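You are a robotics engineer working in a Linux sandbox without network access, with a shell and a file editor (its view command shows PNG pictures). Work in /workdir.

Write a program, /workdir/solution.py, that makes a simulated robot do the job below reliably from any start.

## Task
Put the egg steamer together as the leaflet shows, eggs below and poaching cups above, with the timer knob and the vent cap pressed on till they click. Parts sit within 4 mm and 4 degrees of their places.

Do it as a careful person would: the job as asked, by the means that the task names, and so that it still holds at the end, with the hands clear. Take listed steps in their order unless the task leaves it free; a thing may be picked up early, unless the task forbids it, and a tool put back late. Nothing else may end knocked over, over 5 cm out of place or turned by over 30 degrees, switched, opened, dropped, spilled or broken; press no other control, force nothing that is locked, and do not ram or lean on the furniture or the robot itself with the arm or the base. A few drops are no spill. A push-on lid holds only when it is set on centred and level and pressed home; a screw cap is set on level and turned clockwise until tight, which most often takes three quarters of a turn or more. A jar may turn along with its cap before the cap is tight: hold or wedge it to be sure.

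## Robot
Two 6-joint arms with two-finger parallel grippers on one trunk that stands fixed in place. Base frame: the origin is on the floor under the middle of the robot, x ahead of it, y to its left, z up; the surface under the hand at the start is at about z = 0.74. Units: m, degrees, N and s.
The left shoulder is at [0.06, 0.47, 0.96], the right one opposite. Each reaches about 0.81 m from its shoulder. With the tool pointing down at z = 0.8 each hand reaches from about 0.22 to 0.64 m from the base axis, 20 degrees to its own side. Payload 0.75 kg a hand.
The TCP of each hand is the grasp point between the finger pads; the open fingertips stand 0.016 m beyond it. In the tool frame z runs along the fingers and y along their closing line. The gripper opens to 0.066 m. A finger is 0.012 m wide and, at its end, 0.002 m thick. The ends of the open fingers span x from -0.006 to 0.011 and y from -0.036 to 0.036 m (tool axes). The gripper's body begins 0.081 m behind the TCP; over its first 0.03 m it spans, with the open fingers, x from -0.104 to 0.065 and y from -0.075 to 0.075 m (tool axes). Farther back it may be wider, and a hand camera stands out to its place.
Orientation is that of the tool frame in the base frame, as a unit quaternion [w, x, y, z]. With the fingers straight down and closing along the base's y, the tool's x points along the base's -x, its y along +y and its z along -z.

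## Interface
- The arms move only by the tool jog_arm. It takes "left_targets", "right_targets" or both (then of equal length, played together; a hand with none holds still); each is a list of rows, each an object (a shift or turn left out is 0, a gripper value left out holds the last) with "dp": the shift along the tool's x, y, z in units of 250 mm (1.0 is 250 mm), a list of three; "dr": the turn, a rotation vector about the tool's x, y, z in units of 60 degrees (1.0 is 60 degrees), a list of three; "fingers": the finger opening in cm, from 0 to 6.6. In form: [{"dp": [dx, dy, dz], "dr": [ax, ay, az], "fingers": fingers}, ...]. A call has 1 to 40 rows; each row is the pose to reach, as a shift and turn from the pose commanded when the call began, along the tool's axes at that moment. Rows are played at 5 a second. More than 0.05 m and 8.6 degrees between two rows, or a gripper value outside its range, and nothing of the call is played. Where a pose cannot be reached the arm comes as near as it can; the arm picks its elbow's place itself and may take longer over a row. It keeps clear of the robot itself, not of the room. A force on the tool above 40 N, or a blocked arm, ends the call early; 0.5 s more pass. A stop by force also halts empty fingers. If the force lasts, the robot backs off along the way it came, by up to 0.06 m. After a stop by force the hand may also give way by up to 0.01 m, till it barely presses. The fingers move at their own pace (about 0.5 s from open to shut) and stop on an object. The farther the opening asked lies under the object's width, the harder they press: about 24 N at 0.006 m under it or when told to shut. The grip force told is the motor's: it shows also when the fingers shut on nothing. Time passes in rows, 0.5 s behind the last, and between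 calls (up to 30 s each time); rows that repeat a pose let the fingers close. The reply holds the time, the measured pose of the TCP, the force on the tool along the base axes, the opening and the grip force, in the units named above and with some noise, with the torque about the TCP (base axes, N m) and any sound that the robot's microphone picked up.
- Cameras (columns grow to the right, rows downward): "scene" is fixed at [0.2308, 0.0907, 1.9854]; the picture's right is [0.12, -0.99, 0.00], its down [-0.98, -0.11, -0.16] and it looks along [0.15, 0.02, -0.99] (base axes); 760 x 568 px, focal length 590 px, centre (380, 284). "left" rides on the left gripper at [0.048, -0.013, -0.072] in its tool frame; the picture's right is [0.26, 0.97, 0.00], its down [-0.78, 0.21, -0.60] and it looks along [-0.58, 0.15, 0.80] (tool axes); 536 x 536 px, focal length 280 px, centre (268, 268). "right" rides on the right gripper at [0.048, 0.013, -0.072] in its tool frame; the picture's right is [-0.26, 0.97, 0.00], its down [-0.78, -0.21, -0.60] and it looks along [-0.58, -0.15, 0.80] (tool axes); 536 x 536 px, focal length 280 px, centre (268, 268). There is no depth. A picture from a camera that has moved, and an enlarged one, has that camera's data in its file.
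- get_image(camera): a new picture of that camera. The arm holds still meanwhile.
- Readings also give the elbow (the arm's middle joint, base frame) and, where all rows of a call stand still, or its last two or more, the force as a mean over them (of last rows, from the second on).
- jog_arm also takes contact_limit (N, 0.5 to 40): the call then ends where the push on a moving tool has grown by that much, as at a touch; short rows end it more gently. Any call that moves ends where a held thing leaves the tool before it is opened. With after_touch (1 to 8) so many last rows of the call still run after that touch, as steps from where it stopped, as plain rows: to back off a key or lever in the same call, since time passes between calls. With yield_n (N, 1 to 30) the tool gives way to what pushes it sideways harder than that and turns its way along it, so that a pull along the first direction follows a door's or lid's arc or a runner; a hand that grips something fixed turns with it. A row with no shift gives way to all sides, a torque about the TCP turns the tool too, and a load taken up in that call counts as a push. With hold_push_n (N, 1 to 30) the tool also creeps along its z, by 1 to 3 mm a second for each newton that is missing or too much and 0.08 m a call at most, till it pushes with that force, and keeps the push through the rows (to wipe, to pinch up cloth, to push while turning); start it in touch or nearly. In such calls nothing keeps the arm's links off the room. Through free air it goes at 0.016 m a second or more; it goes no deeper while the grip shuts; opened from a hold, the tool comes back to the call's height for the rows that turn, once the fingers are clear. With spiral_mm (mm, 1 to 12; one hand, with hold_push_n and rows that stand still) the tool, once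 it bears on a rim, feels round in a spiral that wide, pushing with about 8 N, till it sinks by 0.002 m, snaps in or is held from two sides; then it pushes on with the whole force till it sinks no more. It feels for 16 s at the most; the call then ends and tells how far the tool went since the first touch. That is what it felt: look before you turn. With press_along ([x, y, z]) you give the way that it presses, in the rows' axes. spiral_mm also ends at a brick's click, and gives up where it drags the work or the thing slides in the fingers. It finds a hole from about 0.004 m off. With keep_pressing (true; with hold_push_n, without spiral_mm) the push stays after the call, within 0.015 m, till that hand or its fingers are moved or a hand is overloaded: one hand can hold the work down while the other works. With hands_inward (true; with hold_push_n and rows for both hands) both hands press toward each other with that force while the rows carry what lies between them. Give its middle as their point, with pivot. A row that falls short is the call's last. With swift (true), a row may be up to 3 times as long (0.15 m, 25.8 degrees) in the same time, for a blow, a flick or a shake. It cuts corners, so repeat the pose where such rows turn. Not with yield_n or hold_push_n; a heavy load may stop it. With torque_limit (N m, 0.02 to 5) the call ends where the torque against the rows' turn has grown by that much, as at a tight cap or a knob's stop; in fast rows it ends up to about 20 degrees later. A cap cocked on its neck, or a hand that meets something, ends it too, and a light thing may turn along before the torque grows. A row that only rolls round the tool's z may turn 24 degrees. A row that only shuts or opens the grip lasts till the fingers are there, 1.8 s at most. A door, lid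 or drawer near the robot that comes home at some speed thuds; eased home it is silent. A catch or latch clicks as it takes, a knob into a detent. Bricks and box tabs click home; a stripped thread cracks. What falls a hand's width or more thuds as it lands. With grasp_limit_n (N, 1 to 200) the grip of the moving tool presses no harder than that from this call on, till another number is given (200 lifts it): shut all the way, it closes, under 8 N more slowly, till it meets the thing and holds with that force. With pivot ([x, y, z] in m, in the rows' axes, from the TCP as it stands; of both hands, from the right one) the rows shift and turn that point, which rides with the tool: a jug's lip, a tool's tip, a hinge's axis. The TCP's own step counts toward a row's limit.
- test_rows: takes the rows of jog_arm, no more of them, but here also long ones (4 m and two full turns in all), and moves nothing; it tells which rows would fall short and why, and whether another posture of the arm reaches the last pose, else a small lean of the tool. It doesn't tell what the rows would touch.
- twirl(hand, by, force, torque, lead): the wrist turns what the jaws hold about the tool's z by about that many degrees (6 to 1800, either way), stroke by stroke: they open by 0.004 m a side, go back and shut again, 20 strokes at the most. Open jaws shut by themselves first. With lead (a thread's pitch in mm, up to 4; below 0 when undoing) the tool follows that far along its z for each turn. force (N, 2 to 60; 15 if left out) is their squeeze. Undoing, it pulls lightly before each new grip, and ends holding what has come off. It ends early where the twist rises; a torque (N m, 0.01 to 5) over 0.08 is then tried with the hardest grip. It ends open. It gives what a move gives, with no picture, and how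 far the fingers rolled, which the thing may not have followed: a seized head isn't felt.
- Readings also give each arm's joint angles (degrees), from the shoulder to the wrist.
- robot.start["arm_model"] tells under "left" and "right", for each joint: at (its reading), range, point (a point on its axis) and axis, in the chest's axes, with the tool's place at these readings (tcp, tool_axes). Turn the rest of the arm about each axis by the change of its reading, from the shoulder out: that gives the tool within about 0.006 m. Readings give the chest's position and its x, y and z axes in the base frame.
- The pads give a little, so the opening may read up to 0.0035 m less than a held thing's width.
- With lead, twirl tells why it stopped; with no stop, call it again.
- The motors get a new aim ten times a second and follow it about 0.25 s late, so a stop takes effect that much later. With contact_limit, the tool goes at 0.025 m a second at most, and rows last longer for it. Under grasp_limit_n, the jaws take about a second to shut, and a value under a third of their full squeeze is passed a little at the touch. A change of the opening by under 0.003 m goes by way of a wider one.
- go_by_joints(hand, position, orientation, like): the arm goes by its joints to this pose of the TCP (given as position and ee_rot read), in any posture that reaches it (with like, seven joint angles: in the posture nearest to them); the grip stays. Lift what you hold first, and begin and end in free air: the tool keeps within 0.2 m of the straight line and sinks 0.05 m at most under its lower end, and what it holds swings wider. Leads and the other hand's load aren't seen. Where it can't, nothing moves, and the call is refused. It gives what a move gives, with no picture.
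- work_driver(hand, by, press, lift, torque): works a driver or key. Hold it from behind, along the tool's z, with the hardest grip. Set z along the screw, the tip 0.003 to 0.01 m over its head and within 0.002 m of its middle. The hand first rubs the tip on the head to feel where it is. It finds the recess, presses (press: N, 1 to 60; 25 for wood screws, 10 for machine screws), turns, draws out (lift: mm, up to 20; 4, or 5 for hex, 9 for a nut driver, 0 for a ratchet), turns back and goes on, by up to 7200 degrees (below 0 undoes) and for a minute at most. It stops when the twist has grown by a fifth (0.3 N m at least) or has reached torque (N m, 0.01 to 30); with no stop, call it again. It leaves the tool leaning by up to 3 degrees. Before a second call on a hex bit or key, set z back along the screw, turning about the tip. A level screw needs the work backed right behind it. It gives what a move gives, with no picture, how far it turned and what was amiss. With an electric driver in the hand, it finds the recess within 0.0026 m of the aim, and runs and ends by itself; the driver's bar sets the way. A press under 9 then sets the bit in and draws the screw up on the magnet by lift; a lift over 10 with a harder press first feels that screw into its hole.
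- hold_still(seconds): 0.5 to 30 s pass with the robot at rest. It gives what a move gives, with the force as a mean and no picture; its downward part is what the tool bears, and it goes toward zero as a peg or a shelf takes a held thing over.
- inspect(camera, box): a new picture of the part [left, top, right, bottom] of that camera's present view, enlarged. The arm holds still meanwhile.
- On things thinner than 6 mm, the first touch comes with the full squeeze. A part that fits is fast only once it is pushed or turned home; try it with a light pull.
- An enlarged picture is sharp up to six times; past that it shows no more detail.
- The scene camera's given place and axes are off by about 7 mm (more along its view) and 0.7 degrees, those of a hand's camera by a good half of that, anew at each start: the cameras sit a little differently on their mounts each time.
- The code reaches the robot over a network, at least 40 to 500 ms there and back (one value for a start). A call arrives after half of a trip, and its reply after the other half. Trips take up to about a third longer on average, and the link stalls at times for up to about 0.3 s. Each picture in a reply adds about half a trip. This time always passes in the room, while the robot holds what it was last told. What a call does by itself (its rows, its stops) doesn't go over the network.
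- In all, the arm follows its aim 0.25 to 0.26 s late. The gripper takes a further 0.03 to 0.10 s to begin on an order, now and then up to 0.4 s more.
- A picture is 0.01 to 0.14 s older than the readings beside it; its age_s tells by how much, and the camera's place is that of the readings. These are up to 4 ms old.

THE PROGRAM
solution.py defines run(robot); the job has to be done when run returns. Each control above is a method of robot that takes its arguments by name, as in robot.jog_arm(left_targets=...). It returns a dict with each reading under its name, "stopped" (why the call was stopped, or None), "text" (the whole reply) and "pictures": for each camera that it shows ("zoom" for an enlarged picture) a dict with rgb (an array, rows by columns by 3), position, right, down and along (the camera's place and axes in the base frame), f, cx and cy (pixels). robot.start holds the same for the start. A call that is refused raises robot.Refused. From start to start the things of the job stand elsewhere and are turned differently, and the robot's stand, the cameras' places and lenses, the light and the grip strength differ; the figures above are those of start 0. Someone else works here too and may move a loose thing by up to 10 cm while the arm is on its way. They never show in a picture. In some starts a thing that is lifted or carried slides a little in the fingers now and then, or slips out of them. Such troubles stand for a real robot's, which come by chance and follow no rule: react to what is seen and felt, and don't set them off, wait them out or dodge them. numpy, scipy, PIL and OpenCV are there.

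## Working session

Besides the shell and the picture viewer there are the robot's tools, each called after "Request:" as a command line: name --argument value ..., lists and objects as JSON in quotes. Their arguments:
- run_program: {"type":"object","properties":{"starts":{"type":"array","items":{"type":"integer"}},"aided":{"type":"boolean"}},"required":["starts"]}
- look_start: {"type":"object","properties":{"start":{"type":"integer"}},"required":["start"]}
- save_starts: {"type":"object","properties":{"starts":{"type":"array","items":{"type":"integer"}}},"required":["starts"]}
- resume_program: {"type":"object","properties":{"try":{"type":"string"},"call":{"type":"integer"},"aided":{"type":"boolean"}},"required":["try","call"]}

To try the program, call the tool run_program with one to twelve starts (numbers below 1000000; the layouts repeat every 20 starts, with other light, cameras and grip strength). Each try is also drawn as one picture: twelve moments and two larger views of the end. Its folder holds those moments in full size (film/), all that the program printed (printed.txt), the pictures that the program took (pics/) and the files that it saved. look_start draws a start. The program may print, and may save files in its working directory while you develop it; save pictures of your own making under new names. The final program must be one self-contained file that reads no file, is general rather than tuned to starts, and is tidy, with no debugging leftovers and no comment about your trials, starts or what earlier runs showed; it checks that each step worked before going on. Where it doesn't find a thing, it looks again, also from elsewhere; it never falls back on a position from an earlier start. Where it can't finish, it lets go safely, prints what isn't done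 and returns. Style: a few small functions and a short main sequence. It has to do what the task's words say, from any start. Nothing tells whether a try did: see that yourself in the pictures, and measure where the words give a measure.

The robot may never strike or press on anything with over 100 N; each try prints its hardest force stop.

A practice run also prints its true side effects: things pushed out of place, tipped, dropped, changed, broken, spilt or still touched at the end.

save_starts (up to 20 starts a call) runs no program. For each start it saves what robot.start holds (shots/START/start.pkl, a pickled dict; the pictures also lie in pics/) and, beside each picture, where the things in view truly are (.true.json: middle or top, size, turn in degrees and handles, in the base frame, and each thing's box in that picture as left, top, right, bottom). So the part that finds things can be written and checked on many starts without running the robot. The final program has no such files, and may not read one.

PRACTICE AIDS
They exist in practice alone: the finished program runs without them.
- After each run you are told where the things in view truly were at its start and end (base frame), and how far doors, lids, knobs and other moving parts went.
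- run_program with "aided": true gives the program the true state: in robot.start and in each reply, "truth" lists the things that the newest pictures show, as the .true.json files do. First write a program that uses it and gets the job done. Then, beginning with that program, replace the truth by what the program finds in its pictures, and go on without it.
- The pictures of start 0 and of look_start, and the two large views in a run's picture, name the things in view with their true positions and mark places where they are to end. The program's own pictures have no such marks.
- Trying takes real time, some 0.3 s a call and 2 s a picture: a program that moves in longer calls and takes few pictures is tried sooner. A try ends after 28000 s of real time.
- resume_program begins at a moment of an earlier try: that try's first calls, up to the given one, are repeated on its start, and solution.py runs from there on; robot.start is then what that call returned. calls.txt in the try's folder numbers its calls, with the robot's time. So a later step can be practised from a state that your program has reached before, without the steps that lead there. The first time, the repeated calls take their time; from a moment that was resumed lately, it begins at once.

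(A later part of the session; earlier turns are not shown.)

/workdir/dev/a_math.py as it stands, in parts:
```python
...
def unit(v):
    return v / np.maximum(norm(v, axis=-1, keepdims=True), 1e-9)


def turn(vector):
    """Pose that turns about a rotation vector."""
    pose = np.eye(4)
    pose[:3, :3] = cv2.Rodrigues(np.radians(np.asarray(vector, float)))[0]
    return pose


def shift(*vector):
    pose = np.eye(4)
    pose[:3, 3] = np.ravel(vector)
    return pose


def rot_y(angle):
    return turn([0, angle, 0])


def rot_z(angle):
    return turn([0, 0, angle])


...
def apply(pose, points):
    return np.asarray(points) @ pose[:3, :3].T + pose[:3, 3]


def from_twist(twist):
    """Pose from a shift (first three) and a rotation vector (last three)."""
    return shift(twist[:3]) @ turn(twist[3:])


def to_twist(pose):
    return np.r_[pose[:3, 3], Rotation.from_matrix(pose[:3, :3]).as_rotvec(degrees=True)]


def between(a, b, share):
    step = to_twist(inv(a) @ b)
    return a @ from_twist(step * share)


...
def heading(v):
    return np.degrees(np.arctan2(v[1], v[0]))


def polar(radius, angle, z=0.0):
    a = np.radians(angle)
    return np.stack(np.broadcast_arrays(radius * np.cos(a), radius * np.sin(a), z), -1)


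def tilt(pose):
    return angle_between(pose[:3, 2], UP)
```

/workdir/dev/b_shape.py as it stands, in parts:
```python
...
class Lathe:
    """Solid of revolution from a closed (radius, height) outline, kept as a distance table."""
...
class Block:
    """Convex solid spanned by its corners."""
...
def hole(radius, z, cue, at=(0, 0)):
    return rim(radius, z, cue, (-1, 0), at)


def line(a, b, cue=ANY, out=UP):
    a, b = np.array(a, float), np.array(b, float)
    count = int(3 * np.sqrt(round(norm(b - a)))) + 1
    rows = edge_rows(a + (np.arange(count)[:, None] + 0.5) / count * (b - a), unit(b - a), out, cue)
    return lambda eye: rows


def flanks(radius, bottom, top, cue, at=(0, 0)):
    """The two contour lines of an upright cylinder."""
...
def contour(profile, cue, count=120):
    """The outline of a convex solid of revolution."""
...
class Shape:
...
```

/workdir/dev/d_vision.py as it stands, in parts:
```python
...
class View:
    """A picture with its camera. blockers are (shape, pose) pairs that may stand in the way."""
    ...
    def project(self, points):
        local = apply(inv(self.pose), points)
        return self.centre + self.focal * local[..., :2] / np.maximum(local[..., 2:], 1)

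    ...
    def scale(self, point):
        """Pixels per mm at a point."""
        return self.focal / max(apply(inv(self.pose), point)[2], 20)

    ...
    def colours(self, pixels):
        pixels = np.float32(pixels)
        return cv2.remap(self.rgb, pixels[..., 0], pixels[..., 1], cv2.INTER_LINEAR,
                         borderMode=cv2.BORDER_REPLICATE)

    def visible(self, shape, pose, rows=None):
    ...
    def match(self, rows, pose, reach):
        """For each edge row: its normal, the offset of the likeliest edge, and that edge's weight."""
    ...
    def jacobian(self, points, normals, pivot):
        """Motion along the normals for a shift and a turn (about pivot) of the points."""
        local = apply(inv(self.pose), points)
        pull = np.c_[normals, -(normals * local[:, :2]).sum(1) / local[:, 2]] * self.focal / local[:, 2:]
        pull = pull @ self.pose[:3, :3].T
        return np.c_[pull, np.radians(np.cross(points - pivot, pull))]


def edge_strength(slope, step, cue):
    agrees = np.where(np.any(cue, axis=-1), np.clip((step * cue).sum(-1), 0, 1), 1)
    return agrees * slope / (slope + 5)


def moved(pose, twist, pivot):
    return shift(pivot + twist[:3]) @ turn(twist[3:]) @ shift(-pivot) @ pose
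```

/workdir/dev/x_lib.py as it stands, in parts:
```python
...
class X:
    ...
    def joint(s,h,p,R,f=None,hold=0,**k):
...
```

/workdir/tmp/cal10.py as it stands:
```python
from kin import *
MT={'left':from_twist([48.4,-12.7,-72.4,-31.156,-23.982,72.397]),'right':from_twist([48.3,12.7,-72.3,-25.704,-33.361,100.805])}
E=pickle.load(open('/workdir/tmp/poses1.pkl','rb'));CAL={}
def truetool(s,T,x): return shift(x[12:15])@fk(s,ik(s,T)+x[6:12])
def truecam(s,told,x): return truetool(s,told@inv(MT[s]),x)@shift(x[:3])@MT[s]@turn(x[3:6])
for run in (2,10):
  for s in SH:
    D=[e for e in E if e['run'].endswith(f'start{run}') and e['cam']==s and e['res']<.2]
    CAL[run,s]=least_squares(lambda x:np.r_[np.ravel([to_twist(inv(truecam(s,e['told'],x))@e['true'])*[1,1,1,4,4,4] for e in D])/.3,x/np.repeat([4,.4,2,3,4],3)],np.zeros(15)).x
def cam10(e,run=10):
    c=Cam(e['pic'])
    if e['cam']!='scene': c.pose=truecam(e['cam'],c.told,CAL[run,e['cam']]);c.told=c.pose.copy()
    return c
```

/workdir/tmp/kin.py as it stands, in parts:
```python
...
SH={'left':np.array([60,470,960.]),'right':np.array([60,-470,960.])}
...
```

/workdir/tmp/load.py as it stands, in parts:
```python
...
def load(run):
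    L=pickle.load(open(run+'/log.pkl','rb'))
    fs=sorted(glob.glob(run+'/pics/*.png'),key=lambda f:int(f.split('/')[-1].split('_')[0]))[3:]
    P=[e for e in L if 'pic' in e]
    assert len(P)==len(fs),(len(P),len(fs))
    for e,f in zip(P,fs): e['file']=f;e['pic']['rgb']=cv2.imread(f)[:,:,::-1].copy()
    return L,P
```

View /workdir/tmp/a.png

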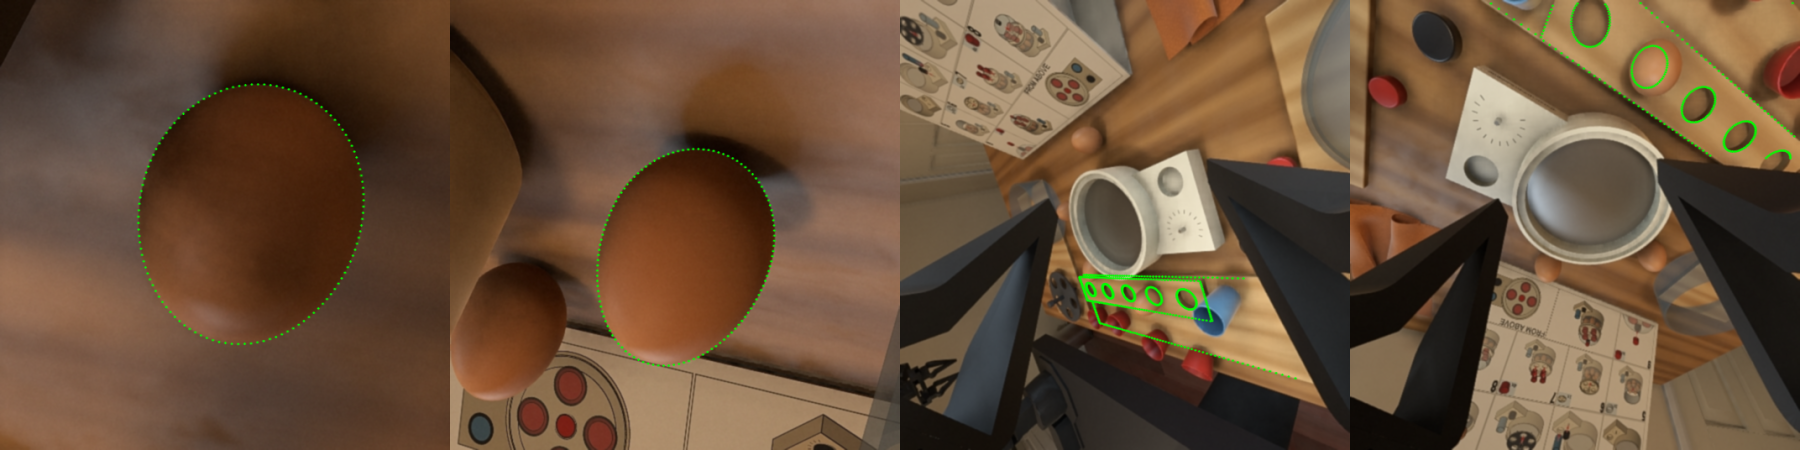

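```bash
cd /workdir
cat > dev/c_parts.py <<'E'
# ---------------------------------------------------------------- the kit and the hand

TABLE = 740.0
BOARD = 10.0
WELL, SPINDLE = (128, 34), (128, -30)
RACK_HOLES = polar(49.3, 18 + 72 * np.arange(5))[:, :2]
TIER_POCKETS = polar(50, 90 * np.arange(4))[:, :2]
HOLDER_HOLES = [(0, 66 * k) for k in range(-2, 3)]
EGG_SINK = 9.5
ARC = np.linspace(0, np.pi, 41)
EGG_PROFILE = np.c_[21.2 * np.sin(ARC) * (1 + 0.088 * np.cos(ARC)), 28.5 * (1 - np.cos(ARC))]


def frame_lines(xs, ys, z, cue):
    return ([line((x, ys[0], z), (x, ys[1], z), cue, (s, 0, 0)) for x, s in zip(xs, (-1, 1))]
            + [line((xs[0], y, z), (xs[1], y, z), cue, (0, s, 0)) for y, s in zip(ys, (-1, 1))])


def base_shape():
    bowl = Lathe([(0, 3), (91, 3), (91, 65), (86.3, 65), (86.3, 58), (77.7, 58), (77.7, 40.5), (0, 40.5)])
    edges = [rim(91, 65, LIGHTER), hole(86.3, 65, LIGHTER), hole(77.7, 58, ANY), rim(77.7, 40.5, ANY),
             rim(91, 3, ANY), flanks(91, 3, 65, ANY), hole(19.15, 34, LIGHTER, WELL)]
    edges += frame_lines((68, 162), (-62, 62), 34, LIGHTER)[1:] + frame_lines((68, 162), (-62, 62), 3, ANY)[1:]
    return Shape([bowl, box((80, 162), (-62, 62), (3, 34)), rod(2.7, 30, 44.2, SPINDLE)], edges,
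                 [rod(19.15, 22, 40, WELL)])


def handle_edges(foot, head, top):
    return [flanks(5.8, foot, head, ANY), contour([(8.6, head), (8.6, top - 1.2), (7.4, top)], ANY, 60)]


def rack_shape():
    body = Lathe([(0, 13), (74.9, 13), (74.9, 17), (5.8, 17), (5.8, 49.4), (8.6, 49.4), (8.6, 62), (0, 62)])
    edges = [contour([(74.9, 13), (74.9, 17)], ANY, 160)] + handle_edges(17, 49.4, 62)
    edges += [hole(16.6, z, ANY, at) for at in RACK_HOLES for z in (13, 17)]
    return Shape([body], edges, [rod(16.6, 5, 25, at) for at in RACK_HOLES])


def tier_shape():
    body = Lathe([(0, 0), (80.7, 0), (80.7, 7), (91, 7), (91, 18), (86.2, 18), (86.2, 11), (78.5, 11),
                  (78.5, 17), (5.8, 17), (5.8, 42), (8.6, 42), (8.6, 56), (0, 56)])
    edges = [rim(91, 18, LIGHTER), hole(86.2, 18, LIGHTER), rim(78.5, 17, LIGHTER), rim(91, 7, ANY)]
    edges += handle_edges(17, 42, 56) + [hole(21.3, 17, LIGHTER, at) for at in TIER_POCKETS]
    return Shape([body], edges, [rod(21.3, 7, 25, at) for at in TIER_POCKETS])


def ring_shape():
    edges = [rim(r, z, GREYER, (0, out)) for r in (82, 85) for z, out in ((0, -1), (60, 1))]
    return Shape([Lathe([(82, 0), (85, 0), (85, 60), (82, 60)])], edges + [flanks(85, 0, 60, GREYER)], clear=True)


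def lid_shape():
    def dome(radius, top):
        return [(radius, 0), *np.c_[radius * np.cos(ARC[:19]), 30.3 + (top - 30.3) * np.sin(ARC[:19])]]
    body = Lathe(dome(85, 68) + [(15.7, 67), (15.7, 85), (6.2, 85), (6.2, 93), (0, 93), (0, 64)] + dome(82, 64)[::-1])
    edges = [contour(dome(85, 68), GREYER, 200), rim(81.6, 0, GREYER, (0, -1)),
             contour([(15.7, 66.8), (15.7, 85)], ANY), contour([(6.2, 85), (6.2, 92), (5.2, 93)], ANY, 40)]
    return Shape([body], edges, clear=True)


def vessel_shape(foot, lip, height, cue):
    body = Lathe([(0, 0), (foot, 0), (lip, height), (lip - 1.5, height), (foot - 1.5, 2), (0, 2)])
    return Shape([body], [contour([(foot, 0), (lip, height)], cue, 150), rim(lip, height, LIGHTER),
                          hole(lip - 1.5, height, LIGHTER), rim(foot - 1.6, 2, ANY)])


def button_shape(radius, height, cue):
    profile = [(radius, 0), (radius, height - 1.2), (radius - 1.2, height)]
    return Shape([Lathe([(0, 0), *profile, (0, height)])], [contour(profile, cue)])


def tray_shape():
    edges = frame_lines((-31, 31), (-165, 165), 22, ANY) + frame_lines((-100, 31), (-272.5, 165.5), BOARD, ANY)
    return Shape([box((-31, 31), (-165, 165), (0, 22)), box((-100, 31), (-272.5, 165.5), (0, BOARD))],
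                 edges + [hole(16.6, 22, LIGHTER, at) for at in HOLDER_HOLES],
                 [rod(16.6, BOARD, 30, at) for at in HOLDER_HOLES])


SHAPES = {
    "base": base_shape(), "rack": rack_shape(), "tier": tier_shape(), "ring": ring_shape(), "lid": lid_shape(),
    "beaker": vessel_shape(18, 20, 60, BLUER), "cup": vessel_shape(19.7, 24, 30, REDDER),
    "knob": button_shape(17.2, 20, ANY), "cap": button_shape(14, 16, REDDER),
    "egg": Shape([Lathe(EGG_PROFILE)], [contour(EGG_PROFILE, ANY)]), "tray": tray_shape(),
    "board": Shape([box((-194, 194), (-99, 99), (0, BOARD))], frame_lines((-194, 194), (-99, 99), BOARD, LIGHTER)),
}
MIDDLE = {"base": 50, "rack": 20, "tier": 17, "ring": 30, "lid": 45, "beaker": 30, "cup": 15, "knob": 10,
          "cap": 8, "egg": 28, "tray": 15, "board": 10}

FINGER_TIP = 15.5
FINGER_SLANT = 0.085
FINGER_SECTIONS = ((FINGER_TIP, -2.3, 8.2, 2), (-40, -22.5, 20, 24), (-54, -28, 28, 26.5), (-73, -21, 21, 26.5))


def finger_corners(side, opening):
    return [(x, side * (opening / 2 + y), z) for z, x0, x1, back in FINGER_SECTIONS
            for x in (x0, x1) for y in (FINGER_SLANT * (FINGER_TIP - z), back)]


def fingers_shape(opening):
    return Shape([Block(finger_corners(side, opening)) for side in (-1, 1)])


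E
cat >> dev/d_vision.py <<'E'
class Fit:
    """Fits a part's edges to views. spread is the prior's sigma: shift along and turn about x, y, z."""

    def __init__(self, kind, pose, views, spread):
        self.kind, self.shape, self.views = kind, SHAPES[kind], views
        self.pose = self.prior = pose
        self.spread = np.array(spread, float)
        self.drifts = np.zeros((len(views), 3))
        self.scores = np.zeros(len(views))
        self.counts = np.zeros(len(views))
        self.information = np.zeros((6, 6))

    @property
    def middle(self):
        return apply(self.pose, [0, 0, MIDDLE[self.kind]])

    @property
    def score(self):
        return self.scores.mean()

    def departure(self):
        before = apply(self.prior, [0, 0, MIDDLE[self.kind]])
        return np.r_[self.middle - before, to_twist(self.pose @ inv(self.prior))[3:]]

    def step(self, outlines, reach):
        size = 6 + self.drifts.size
        normal, pull = np.zeros((size, size)), np.zeros(size)
        for i, (view, rows) in enumerate(zip(self.views, outlines)):
            self.counts[i] = len(rows)
            if len(rows) < 8:
                self.scores[i] = 0
                continue
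            pose = shift(self.drifts[i]) @ self.pose
            normals, offsets, strength = view.match(rows, pose, reach)
            noise = np.hypot(0.5, 0.1 * view.scale(self.middle))
            self.scores[i] = np.sum(strength * np.exp(-0.5 * (offsets / noise) ** 2)) / (len(rows) + 10)
            weights = strength / (1 + (offsets / max(0.4 * reach, 1.5 * noise)) ** 2) ** 2 / noise ** 2
            rates = view.jacobian(apply(pose, rows[:, :3]), normals, self.middle)
            rates = np.c_[rates, rates[:, :3]]
            slots = np.r_[0:6, 6 + 3 * i:9 + 3 * i]
            normal[np.ix_(slots, slots)] += rates.T @ (rates * weights[:, None])
            pull[slots] += rates.T @ (weights * offsets)
        self.information = normal[:6, :6]
        stiffness = 1 / np.r_[self.spread, np.repeat([view.slack for view in self.views], 3)] ** 2
        damping = np.r_[np.full(6, 0.004), np.zeros(size - 6)]
        change = np.linalg.solve(normal + np.diag(stiffness + damping),
                                 pull - stiffness * np.r_[self.departure(), self.drifts.ravel()])
        self.pose = moved(self.pose, change[:6], self.middle)
        self.drifts += change[6:].reshape(-1, 3)

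    def refine(self, *reaches):
        for reach in reaches:
            outlines = [view.visible(self.shape, self.pose) for view in self.views]
            self.step(outlines, reach)
            self.step(outlines, reach)
        return self

    def branch(self, pose):
        other = Fit(self.kind, self.prior, self.views, self.spread)
        other.pose = pose
        return other

    def slides(self, radius, count):
        """The likeliest shifts across the first view, within radius: (score, pose) pairs."""
        view = self.views[0]
        rows = view.visible(self.shape, self.pose)
        if len(rows) < 8:
            return [(0, self.pose)]
        rows = rows[::len(rows) // 110 + 1]
        pixels, normals = view.normals(rows, self.pose)
        pitch = max(1.5, radius * view.scale(self.middle) / 16)
        axis = pitch * np.arange(-16, 17)
        axis = axis[np.abs(axis) < radius * view.scale(self.middle) + pitch]
        grid = np.stack(np.meshgrid(axis, axis), -1).reshape(-1, 1, 2)
        inner, outer = (view.colours(pixels + grid + s * (0.5 * pitch + 0.7) * normals) for s in (-1, 1))
        slope = 10 * norm(np.sqrt(inner) - np.sqrt(outer), axis=2)
        votes = edge_strength(slope, np.log(inner / outer), rows[:, 9:12]).mean(1).reshape(len(axis), -1)
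        votes = np.where(votes >= cv2.dilate(votes, np.ones((3, 3))), votes, 0).ravel()
        centre, found = view.project(self.middle), []
        for best in np.argsort(-votes)[:count]:
            offset = (view.ray(centre + grid[best, 0]) - view.ray(centre)) * view.focal / view.scale(self.middle)
            ray, weights = unit(view.ray(centre + grid[best, 0])), 1 / self.spread[:3] ** 2
            offset -= ray * (weights * ray) @ offset / ((weights * ray) @ ray) if False else ray * ((weights * ray) @ offset) / ((weights * ray) @ ray)
            found.append((votes[best], shift(offset) @ self.pose))
        return found

    def search(self, radius, count=3):
        """The best fit within radius of the present pose."""
        reach = int(np.clip(0.3 * radius * self.views[0].scale(self.middle), 4, 12))
        poses = [self.pose] + [pose for _, pose in self.slides(radius, count)]
        return best_of([self.branch(pose).refine(reach, reach // 2 + 1, 2) for pose in poses]).refine(3, 2)


def best_of(fits):
    return max(fits, key=lambda fit: fit.score)


E
python3 - <<'E'
s=open('dev/d_vision.py').read()
s=s.replace("ray * (weights * ray) @ offset / ((weights * ray) @ ray) if False else ","")
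open('dev/d_vision.py','w').write(s)
E
cat > dev/e_arm.py <<'E'
# ---------------------------------------------------------------- the arms

UPPER_ARM, FOREARM, HAND = np.array([60.0, 0, 300]), 300.0, 199.7
JOINT_AXES = (2, 1, 1, 2, 1, 2)
LINK_WEIGHTS = ((1, 7.7, (20, 0, 240)), (2, 3.1, (0, 0, 105)), (3, 4.0, (0, 0, -49)), (4, 1.1, (0, 0, 47)),
                (5, 6.9, (-10, 0, -105)))
GIVE = np.array([0.3, 0.17, 0.107, 0.5, 0.5, 0.5])  # degrees per N m
FRICTION = np.array([0.26, 0.17, 0.5, 0.18, 0.15, 0.33])  # degrees of command that do not move a joint
LOAD_FRICTION = np.array([0, 0.073, 0, 0, 0, 0])
OPEN = 66.0
# Sigmas of an arm's errors: joint zeros, pose of its foot, pose of its camera, bending under weight.
ERROR_SPREAD = np.array([1.5, 1, 1, 3, 3, 3, 4, 4, 2, 0.2, 0.2, 0.01, 4, 4, 4, 0.5, 0.5, 0.5, 0.03, 0.05, 0.3, 0.3])


class Setback(Exception):
    """A step did not go as planned."""


class Arm:
    """One arm: its kinematics, its calibration, and moves that make up for sag and friction."""

    def __init__(self, robot, side):
        self.robot, self.side = robot, side
        model = robot.start["arm_model"][side]
        self.foot = shift(1000 * (np.array(robot.start["chest position"]) + model["point"][1]))
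        self.outward = np.sign(self.foot[1, 3])
        self.signs = np.array([-self.outward, 1, 1, -self.outward, 1, -self.outward])
        self.errors = np.zeros(len(ERROR_SPREAD))
        self.command = None
        self.way = np.zeros(6)
        self.trim = np.zeros((3, 6))
        self.read(robot.start)
        self.mount = inv(self.links(self.joints)[-1]) @ View(robot.start["pictures"][side]).told

    def links(self, q):
        steps = (self.foot @ rot_z(q[0]), rot_y(q[1]), shift(UPPER_ARM) @ rot_y(q[2]),
                 shift(0, 0, FOREARM) @ rot_z(q[3]), rot_y(q[4]), rot_z(q[5]) @ shift(0, 0, HAND))
        return list(itertools.accumulate(steps, np.matmul))

    def rates(self, q, point=(0, 0, 0)):
        """Shift and turn of a point of the hand for one degree of each joint."""
        links = np.array(self.links(q))
        axes = links[np.arange(6), :3, JOINT_AXES]
        return np.c_[np.radians(np.cross(axes, apply(links[-1], point) - links[:, :3, 3])), axes].T

    def weight_torques(self, q):
        links = np.array(self.links(q))
        axes = links[np.arange(6), :3, JOINT_AXES]
        torques = np.zeros(6)
        for link, weight, centre in LINK_WEIGHTS:
            lever = apply(links[link], centre) - links[:, :3, 3]
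            torques[:link + 1] += weight * (lever[:, 0] * axes[:, 1] - lever[:, 1] * axes[:, 0])[:link + 1] / 1000
        return torques

    def deviation(self, q, errors):
        return errors[:6] + np.r_[0, errors[18:], 0] * self.weight_torques(q)

    def stand(self, errors):
        return self.foot @ from_twist(errors[6:12])

    def tool(self, q=None, errors=None):
        """The true pose of the tool at these joint readings."""
        q, errors = self.joints if q is None else q, self.errors if errors is None else errors
        return self.stand(errors) @ inv(self.foot) @ self.links(q + self.deviation(q, errors))[-1]

    def lens(self, errors=None):
        """The camera's pose in the tool frame."""
        return self.mount @ from_twist((self.errors if errors is None else errors)[12:18])

    def postures(self, poses):
        """Joint readings for many tool poses, bending aside; the elbow is NaN out of reach."""
        poses = inv(self.stand(self.errors)) @ poses
        wrist = poses[..., :3, 3] - HAND * poses[..., :3, 2]
        out, upper, crook = np.hypot(wrist[..., 0], wrist[..., 1]), norm(UPPER_ARM), np.arctan2(*UPPER_ARM[::2])
        cosine = (out ** 2 + wrist[..., 2] ** 2 - upper ** 2 - FOREARM ** 2) / (2 * upper * FOREARM)
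        bend = np.arccos(np.clip(cosine, -1, 1))
        lean = np.arctan2(out, wrist[..., 2]) - np.arctan2(FOREARM * np.sin(bend), upper + FOREARM * np.cos(bend))
        waist, pitch = np.arctan2(wrist[..., 1], wrist[..., 0]), lean + bend
        ahead, left = polar(1, np.degrees(waist)), polar(1, np.degrees(waist) + 90)
        sine, cos = np.sin(pitch)[..., None], np.cos(pitch)[..., None]
        hand = np.stack([ahead * cos - UP * sine, left, ahead * sine + UP * cos], -2) @ poses[..., :3, :3]
        return np.degrees(np.stack([
            waist, lean - crook, np.where(cosine > 1, np.nan, bend + crook),
            np.arctan2(hand[..., 1, 2], hand[..., 0, 2]), np.arccos(np.clip(hand[..., 2, 2], -1, 1)),
            np.arctan2(hand[..., 2, 1], -hand[..., 2, 0])], -1)) - self.errors[:6]

    def posture(self, pose):
        q = self.postures(pose)
        if not within_limits(q, 0):
            raise Setback("a pose is out of reach")
        return q + self.errors[:6] - self.deviation(q, self.errors)

    def read(self, reply):
        """Takes a reply's readings; the pose sharpens the rounded joint angles."""
        q = np.delete(reply[self.side + "_joint angles"], 2) * self.signs
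        told = shift(1000 * np.array(reply[self.side + "_position"]))
        told[:3, :3] = Rotation.from_quat(np.roll(reply[self.side + "_ee_rot"], -1)).as_matrix()
        own = self.links(q)[-1]
        weights = np.repeat([0.25, 0.75], 3)
        miss = weights * np.r_[(told - own)[:3, 3], to_twist(told @ inv(own))[3:]]
        rates = weights[:, None] * self.rates(q)
        self.joints = q + np.linalg.solve(rates.T @ rates + np.eye(6), rates.T @ miss)
        self.opening = 1000 * reply[self.side + "_gripper_width"]
        self.reply = reply

    def go_by_joints(self, q):
        """A free move that also makes the commanded pose known again."""
        pose = self.links(q)[-1]
        self.command = None
        self.read(self.robot.go_by_joints(
            hand=self.side, position=(pose[:3, 3] / 1000).tolist(), like=np.insert(q * self.signs, 2, 0).tolist(),
            orientation=np.roll(Rotation.from_matrix(pose[:3, :3]).as_quat(), 1).tolist()))
        self.command = q

    def send(self, commands, opening=None, **options):
        """Plays joint commands as rows."""
        poses, last = [self.links(self.command)[-1]], self.command
        joints = [last]
        for q in commands:
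            step = to_twist(inv(poses[-1]) @ self.links(q)[-1])
            count = int(max(norm(step[:3]) / 47, norm(step[3:]) / 8.3)) + 1
            joints += [last + (q - last) * (k + 1) / count for k in range(count)]
            poses += [self.links(j)[-1] for j in joints[-count:]]
            last = q
        for first in range(0, len(poses) - 1, 40):
            twists = [to_twist(inv(poses[first]) @ pose) for pose in poses[first + 1:first + 41]]
            rows = [{"dp": (t[:3] / 250).tolist(), "dr": (t[3:] / 60).tolist()} for t in twists]
            if opening is not None:
                rows[0]["fingers"] = float(np.clip(opening, 0, OPEN)) / 10
            self.read(self.robot.jog_arm(**{self.side + "_targets": rows}, **options))
            self.command = joints[first + len(rows)]
            if self.reply["stopped"]:
                self.command = self.joints + self.lead(self.joints, np.zeros(6))
                raise Setback(self.reply["stopped"])

    def lead(self, q, way):
        """How far the command has to lie ahead of joints that move this way (-1, 0 or 1 each)."""
        torques = self.weight_torques(q)
        trim = np.where(way == 0, (self.trim[1] + self.trim[-1]) / 2, self.trim[way.astype(int), np.arange(6)])
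        return way * (FRICTION + LOAD_FRICTION * np.abs(torques)) - GIVE * torques + trim

    def follow(self, path, opening=None, rest=0, free=True):
        """Moves through joint postures. A move through free air also tunes the lead."""
        commands, last, way = [], self.joints, np.zeros(6)
        for q in path:
            moving = np.abs(q - last) > 0.02
            way = np.where(moving, np.sign(q - last), way)
            last = np.where(moving, q, last)
            commands.append(q + self.lead(q, way))
        self.way = way
        self.send(commands + commands[-1:] * rest, opening)
        if free:
            miss = np.clip(path[-1] - self.joints, -0.5, 0.5)
            self.trim[way.astype(int), np.arange(6)] += 0.5 * miss
            self.trim = np.clip(self.trim, -0.8, 0.8)

    def straight(self, pose, pace=20):
        """Joint postures along a straight line, easing in and out."""
        start = self.tool()
        step = to_twist(inv(start) @ pose)
        count = int(1.5 * max(norm(step[:3]) / pace, norm(step[3:]) / 6)) + 1
        return [self.posture(between(start, pose, share)) for share in eased(count)]

    def glide(self, pose, pace=20, **options):
        self.follow(self.straight(pose, pace), **options)

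    def settle(self, pose, point=(0, 0, 0), across=0.5, height=1.0, angle=0.4):
        """Corrects until a point of the hand is where it would be at this tool pose."""
        for _ in range(7):
            miss = apply(pose, point) - apply(self.tool(), point)
            askew = to_twist(pose @ inv(self.tool()))[3:]
            if norm(miss[:2]) < across and abs(miss[2]) < height and norm(askew) < angle:
                break
            weights = 1 / np.array([across, across, height, angle, angle, angle])
            rates, wanted = weights[:, None] * self.rates(self.joints, point), weights * np.r_[miss, askew]
            self.follow([self.joints + sparse_step(rates, wanted)])

    def grip(self, opening, force=None):
        self.send([self.command] * 2, opening, **({"grasp_limit_n": force} if force else {}))


def eased(count):
    return (1 - np.cos(np.pi * np.arange(1, count + 1) / count)) / 2


def within_limits(q, margin=1.0):
    low = np.array([-150, -60, 19, -170, 8, -172]) + margin * np.array([0, 0, 6, 50, 8, 5])
    high = np.array([150, 69.5, 160, 170, 124, 172]) - margin * np.array([0, 1.5, 0, 50, 3, 5])
    return ((q > low) & (q < high)).all(-1)


def sparse_step(rates, wanted):
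    """A joint step toward wanted that stirs few joints, as each one lands a little off."""
    def attempt(joints):
        used = rates[:, joints]
        step = np.zeros(6)
        step[joints] = np.linalg.solve(used.T @ used + 0.3 * np.eye(len(joints)), used.T @ wanted)
        return norm(rates @ step - wanted) ** 2 + 0.3 * step @ step + 0.03 ** 2 * np.sum(used ** 2) + 0.03 * len(joints), step
    choices = [list(c) for n in range(1, 7) for c in itertools.combinations(range(6), n)]
    return min(map(attempt, choices), key=lambda tried: tried[0])[1]


E
python3 - <<'E'
import sys;sys.path.insert(0,'tmp')
from cal10 import *
for s in SH:
    x=CAL[10,s];e=np.zeros(22);e[:6]=x[6:12];e[6:9]=x[12:15];print(s,e.round(3).tolist(),to_twist(shift(x[:3])@MT[s]@turn(x[3:6])).round(3).tolist())
E
```

```text
left [-1.263, 0.186, -0.16, 3.199, -2.615, 0.162, -7.934, 0.828, 0.123, 0.0, 0.0, 0.0, 0.0, 0.0, 0.0, 0.0, 0.0, 0.0, 0.0, 0.0, 0.0, 0.0] [49.869, -11.999, -77.682, -31.146, -23.848, 72.434]
right [-0.491, -0.085, -0.092, 1.561, -0.059, -0.517, -0.63, -2.025, -0.18, 0.0, 0.0, 0.0, 0.0, 0.0, 0.0, 0.0, 0.0, 0.0, 0.0, 0.0, 0.0, 0.0] [48.521, 12.577, -70.368, -25.231, -33.942, 100.55]
```

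```bash
cd /workdir; cat > dev/x4.py <<'E'
import pickle,time
np.set_printoptions(precision=1,suppress=True,linewidth=200)
CAL={'left':([-1.263, 0.186, -0.16, 3.199, -2.615, 0.162, -7.934, 0.828, 0.123],[49.869, -11.999, -77.682, -31.146, -23.848, 72.434]),'right':([-0.491, -0.085, -0.092, 1.561, -0.059, -0.517, -0.63, -2.025, -0.18],[48.521, 12.577, -70.368, -25.231, -33.942, 100.55])}
OUT=open('out.txt','w');LOG=[]
def say(*a): print(*a,file=OUT,flush=True)
def run(robot):
    A={s:Arm(robot,s) for s in CAL}
    for s,a in A.items():
        a.errors[:9]=CAL[s][0];a.errors[12:18]=to_twist(inv(a.mount)@from_twist(CAL[s][1]));a.go_by_joints(a.joints)
    def jm(a,q):
        n=int(1.5*max(abs(q-a.joints)/[5,4,6,8,8,8]))+1;a.follow([a.joints+(q-a.joints)*t for t in eased(n)])
    def park(a): jm(a,np.array([30*a.outward,0,80,0,95,0.]))
    for a in A.values(): park(a)
    st=dict(base=shift(513,27.5,740)@rot_z(-90))
    def shot(a,box=None):
        r=robot.get_image(camera=a.side) if box is None else robot.inspect(camera=a.side,box=[float(b) for b in np.clip(box,0,535)])
        p,=r['pictures'].values();v=View(p);v.pose=a.tool()@a.lens();v.blockers=[(fingers_shape(a.opening),a.tool())];v.slack=.01;v.truth=r['truth']
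        LOG.append(dict(pic={k:x for k,x in p.items() if k!='rgb'},cam=a.side,pose=v.pose,tool=a.tool(),opening=a.opening,truth=r['truth'],q=a.joints));return v
    def tr(v,name,c):
        T=[t for t in v.truth if name in t['name'] and (name!='egg' or 'rack' not in t['name'])]
        if not T: return ''
        t=min(T,key=lambda t:norm(np.array(t['centre'])*1000-c));return f"truth {np.array(t['centre'])*1000} tilt {t['tilt']} yaw {t['yaw']}"
    def look(a,kind,T,spread,rad,tag,search=6):
        X=apply(inv(a.tool()@a.lens()),apply(T,[0,0,MIDDLE[kind]]));u=268+279.8*X[:2]/X[2];s=279.8*(rad+12)/X[2]*1.15
        v=shot(a,None if s>230 else [u[0]-s,u[1]-s,u[0]+s,u[1]+s]);t0=time.time()
        f=Fit(kind,T,[v],spread).search(search);LOG[-1].update(kind=kind,fit=f.pose,prior=T,tag=tag)
        say(f'  #{len(LOG)-1} {tag} score {f.score:.2f} dep',f.departure(),'mid',f.middle,f'tilt {tilt(f.pose):.1f}',tr(v,kind,f.middle));return f.pose
    def do(side,kind,T,rad,h,width,lean,target,force=None,press=3,daz=0,off=0,roll=0,yaw=None):
        a=A[side];say(kind,side,'lean',lean)
        def tool(c,az): return shift(c)@rot_z(az)@shift(0,off,0)@rot_y(180-lean)@rot_z(roll)@shift(-2.5,0,-5)
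        c=apply(T,[0,0,h]);az=heading(c-a.foot[:3,3])+daz;G=tool(c,az);op=min(66,width+20)
        jm(a,a.posture(shift(0,0,90)@G@shift(0,0,-40)));a.glide(G@shift(0,0,-40),opening=66,rest=1)
        T=look(a,kind,T,[4,4,2,1,1,3],rad,'pre');G=tool(apply(T,[0,0,h]),az)
        a.glide(G,10,opening=op);e=to_twist(inv(G)@a.tool());n=a.reply['time'];a.settle(G,across=.8,height=1.2,angle=.6);say('  arrive',e,'settled',to_twist(inv(G)@a.tool()),round(a.reply['time']-n,1))
        a.grip(0,force or 200);say('  grip',round(a.opening,1),a.reply[side+'_finger_force'])
        H=inv(a.tool())@T;a.glide(shift(0,0,max(70,apply(st['base']@target,[0,0,0])[2]+70-T[2,3]))@a.tool(),rest=1)
        P=st['base']@target
        def aim():
            P=st['base']@target
            if yaw is None: P=P@rot_z(heading(P[:3,3]-a.foot[:3,3])+daz-heading(-(P@inv(H)@rot_z(-roll))[:3,0]))
            else: P=min((P@rot_z(k) for k in range(0,360,yaw)),key=lambda P:abs((heading(P[:3,3]-a.foot[:3,3])-heading(-(P@inv(H)@rot_z(-roll))[:3,0])+180)%360-180))
            return P@inv(H)
        jm(a,a.posture(shift(0,0,70)@aim()));a.glide(shift(0,0,28)@aim(),rest=1)
        Hn=look(a,kind,a.tool()@H,[3,3,3,5,5,5],rad,'held');H=inv(a.tool())@Hn;say('  in hand',apply(H,[0,0,h]),H[:3,2]*57.3,round(a.opening,1))
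        v=shot(a);v.blockers.append((SHAPES[kind],Hn));f=Fit('base',st['base'],[v],[1.5,1.5,1,.1,.1,.3]).search(4);say(f'  base {f.score:.2f}',f.departure())
        b0=st['base'];st['base']=f.pose;G=aim();st['base']=b0
        a.glide(shift(0,0,14)@G,8);n=a.reply['time'];a.settle(shift(0,0,14)@G,H[:3,3]);say('  hover',(a.tool()@H-shift(0,0,14)@G@H)[:3,3],round(a.reply['time']-n,1))
        a.glide(shift(0,0,-2)@G,4,free=False);say('  down',(a.tool()@H-G@H)[:3,3],a.reply[side+'_contact_force'])
        c0=a.command
        for F in range(5,press+1,5):
            a.send([c0+GIVE*(a.rates(a.joints,H[:3,3])[:3].T@[0,0,-F])*57.3/1000]);say('  press',F,(a.tool()@H-G@H)[:3,3],a.reply[side+'_contact_force'],[l for l in a.reply['text'].split('\n') if not l.startswith(('left','right','chest','time'))])
            if 'click' in a.reply['text']: break
        if press>=5: a.send([c0])
        a.grip(min(66,width+12));a.glide(shift(0,0,10)@a.tool()@shift(0,0,-40),10,rest=1)
        look(a,kind,G@H,[3,3,5,4,4,4],rad,'placed');say('   target mid',apply(G@H,[0,0,MIDDLE[kind]]))
        a.glide(shift(0,0,60)@a.tool()@shift(0,0,-20))
    J=[('right','beaker',shift(376,-120,750),36,40,40,20,shift(128,34,22)),
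       ('right','knob',shift(449.4,-176,740),22,14,34.4,20,shift(128,-30,34),None,35),
       ('left','rack',shift(341,357,750)@rot_z(20),80,52,17,35,shift(0,0,40.5),None,3,0,0,0,72),
       ('left','egg',shift(560,170,740),30,29,42,35,shift(*RACK_HOLES[2],48),12),
       ('right','egg',shift(372,7,752.5),30,29,42,30,shift(*RACK_HOLES[4],48+22)@rot_y(10)@shift(0,0,-22),25),
       ('left','ring',shift(580,311,750),90,48,3,30,shift(0,0,58),None,3,-20,-83.5),
       ('right','tier',shift(367,-330,750)@rot_z(-90),95,46,17,35,shift(0,0,111),None,3,0,0,0,90),
       ('left','cup',shift(304,205,750),30,24,46,30,shift(-50,0,118)),
       ('right','lid',shift(563,-330,750),95,80,31,35,shift(0,0,122)),
       ('right','cap',shift(521,-212,740),18,13,28,35,shift(0,0,207),None,35)]
    last='right'
    for j in J:
        if j[0]!=last: park(A[last]);last=j[0]
        try: do(*j)
        except Setback as e:
            say('SETBACK',e);a=A[last];a.grip(66);a.glide(shift(0,0,60)@a.tool()@shift(0,0,-40))
        pickle.dump(LOG,open('log.pkl','wb'))
    park(A[last])
E
cat dev/[a-e]_*.py dev/x4.py > solution.py; python3 -c "
import pickle,time;t=time.time()
exec(open('solution.py').read().replace('out.txt','tmp/o.txt'));print(time.time()-t)
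class R: start=pickle.load(open('shots/10/start.pkl','rb'))
a=Arm(R,'left');print(a.joints,a.posture(a.tool()),a.weight_torques(a.joints),to_twist(a.mount))
v=View(R.start['pictures']['scene']);t=time.time();f=Fit('base',shift(513,27.5,740)@rot_z(-90),[v],[20,20,5,1,1,3]).search(30);print(f.score,f.departure(),time.time()-t)
t=time.time();print(sparse_step(a.rates(a.joints),np.array([1,1,0,0,0,0.]))*100,time.time()-t)
"
```

```text
0.5490083694458008
[-51.3  14.   80.4   0.   86.9 -51. ] [-51.3  14.   80.4   0.   86.9 -51. ] [ 0.   6.3  3.7 -0.1  0.   0. ] [ 47.9 -13.4 -72.4 -31.1 -24.   72.3]
0.5973610924789498 [-3.3 -3.7  1.3 -0.3 -0.7 -1.3] 0.16279172897338867
[18.5  0.   0.   0.   0.   0. ] 0.0016779899597167969
```

```bash
cd /workdir && ls dev tmp runs && wc -l dev/*.py solution.py
```

```text
dev:
a_math.py
b_shape.py
c_parts.py
d_vision.py
e_arm.py
x1.py
x2.py
x3.py
x4.py
x_lib.py

runs:
002_start2
003_start10
003_start2
004_start10
005_start10

tmp:
a.png
an1.py
an2.py
an3.py
b.png
b_shape_old.py
cal10.py
f1.py
f2.py
f3.py
f4.py
f5.py
f6.py
f7.py
fitlib.py
kin.py
load.py
m0.png
m12.png
m16.png
m4.png
m8.png
mont.py
o.txt
poses1.pkl
truth.py
   86 dev/a_math.py
  148 dev/b_shape.py
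  102 dev/c_parts.py
  189 dev/d_vision.py
  202 dev/e_arm.py
   31 dev/x1.py
   31 dev/x2.py
   21 dev/x3.py
   74 dev/x4.py
   56 dev/x_lib.py
  801 solution.py
 1741 total
```

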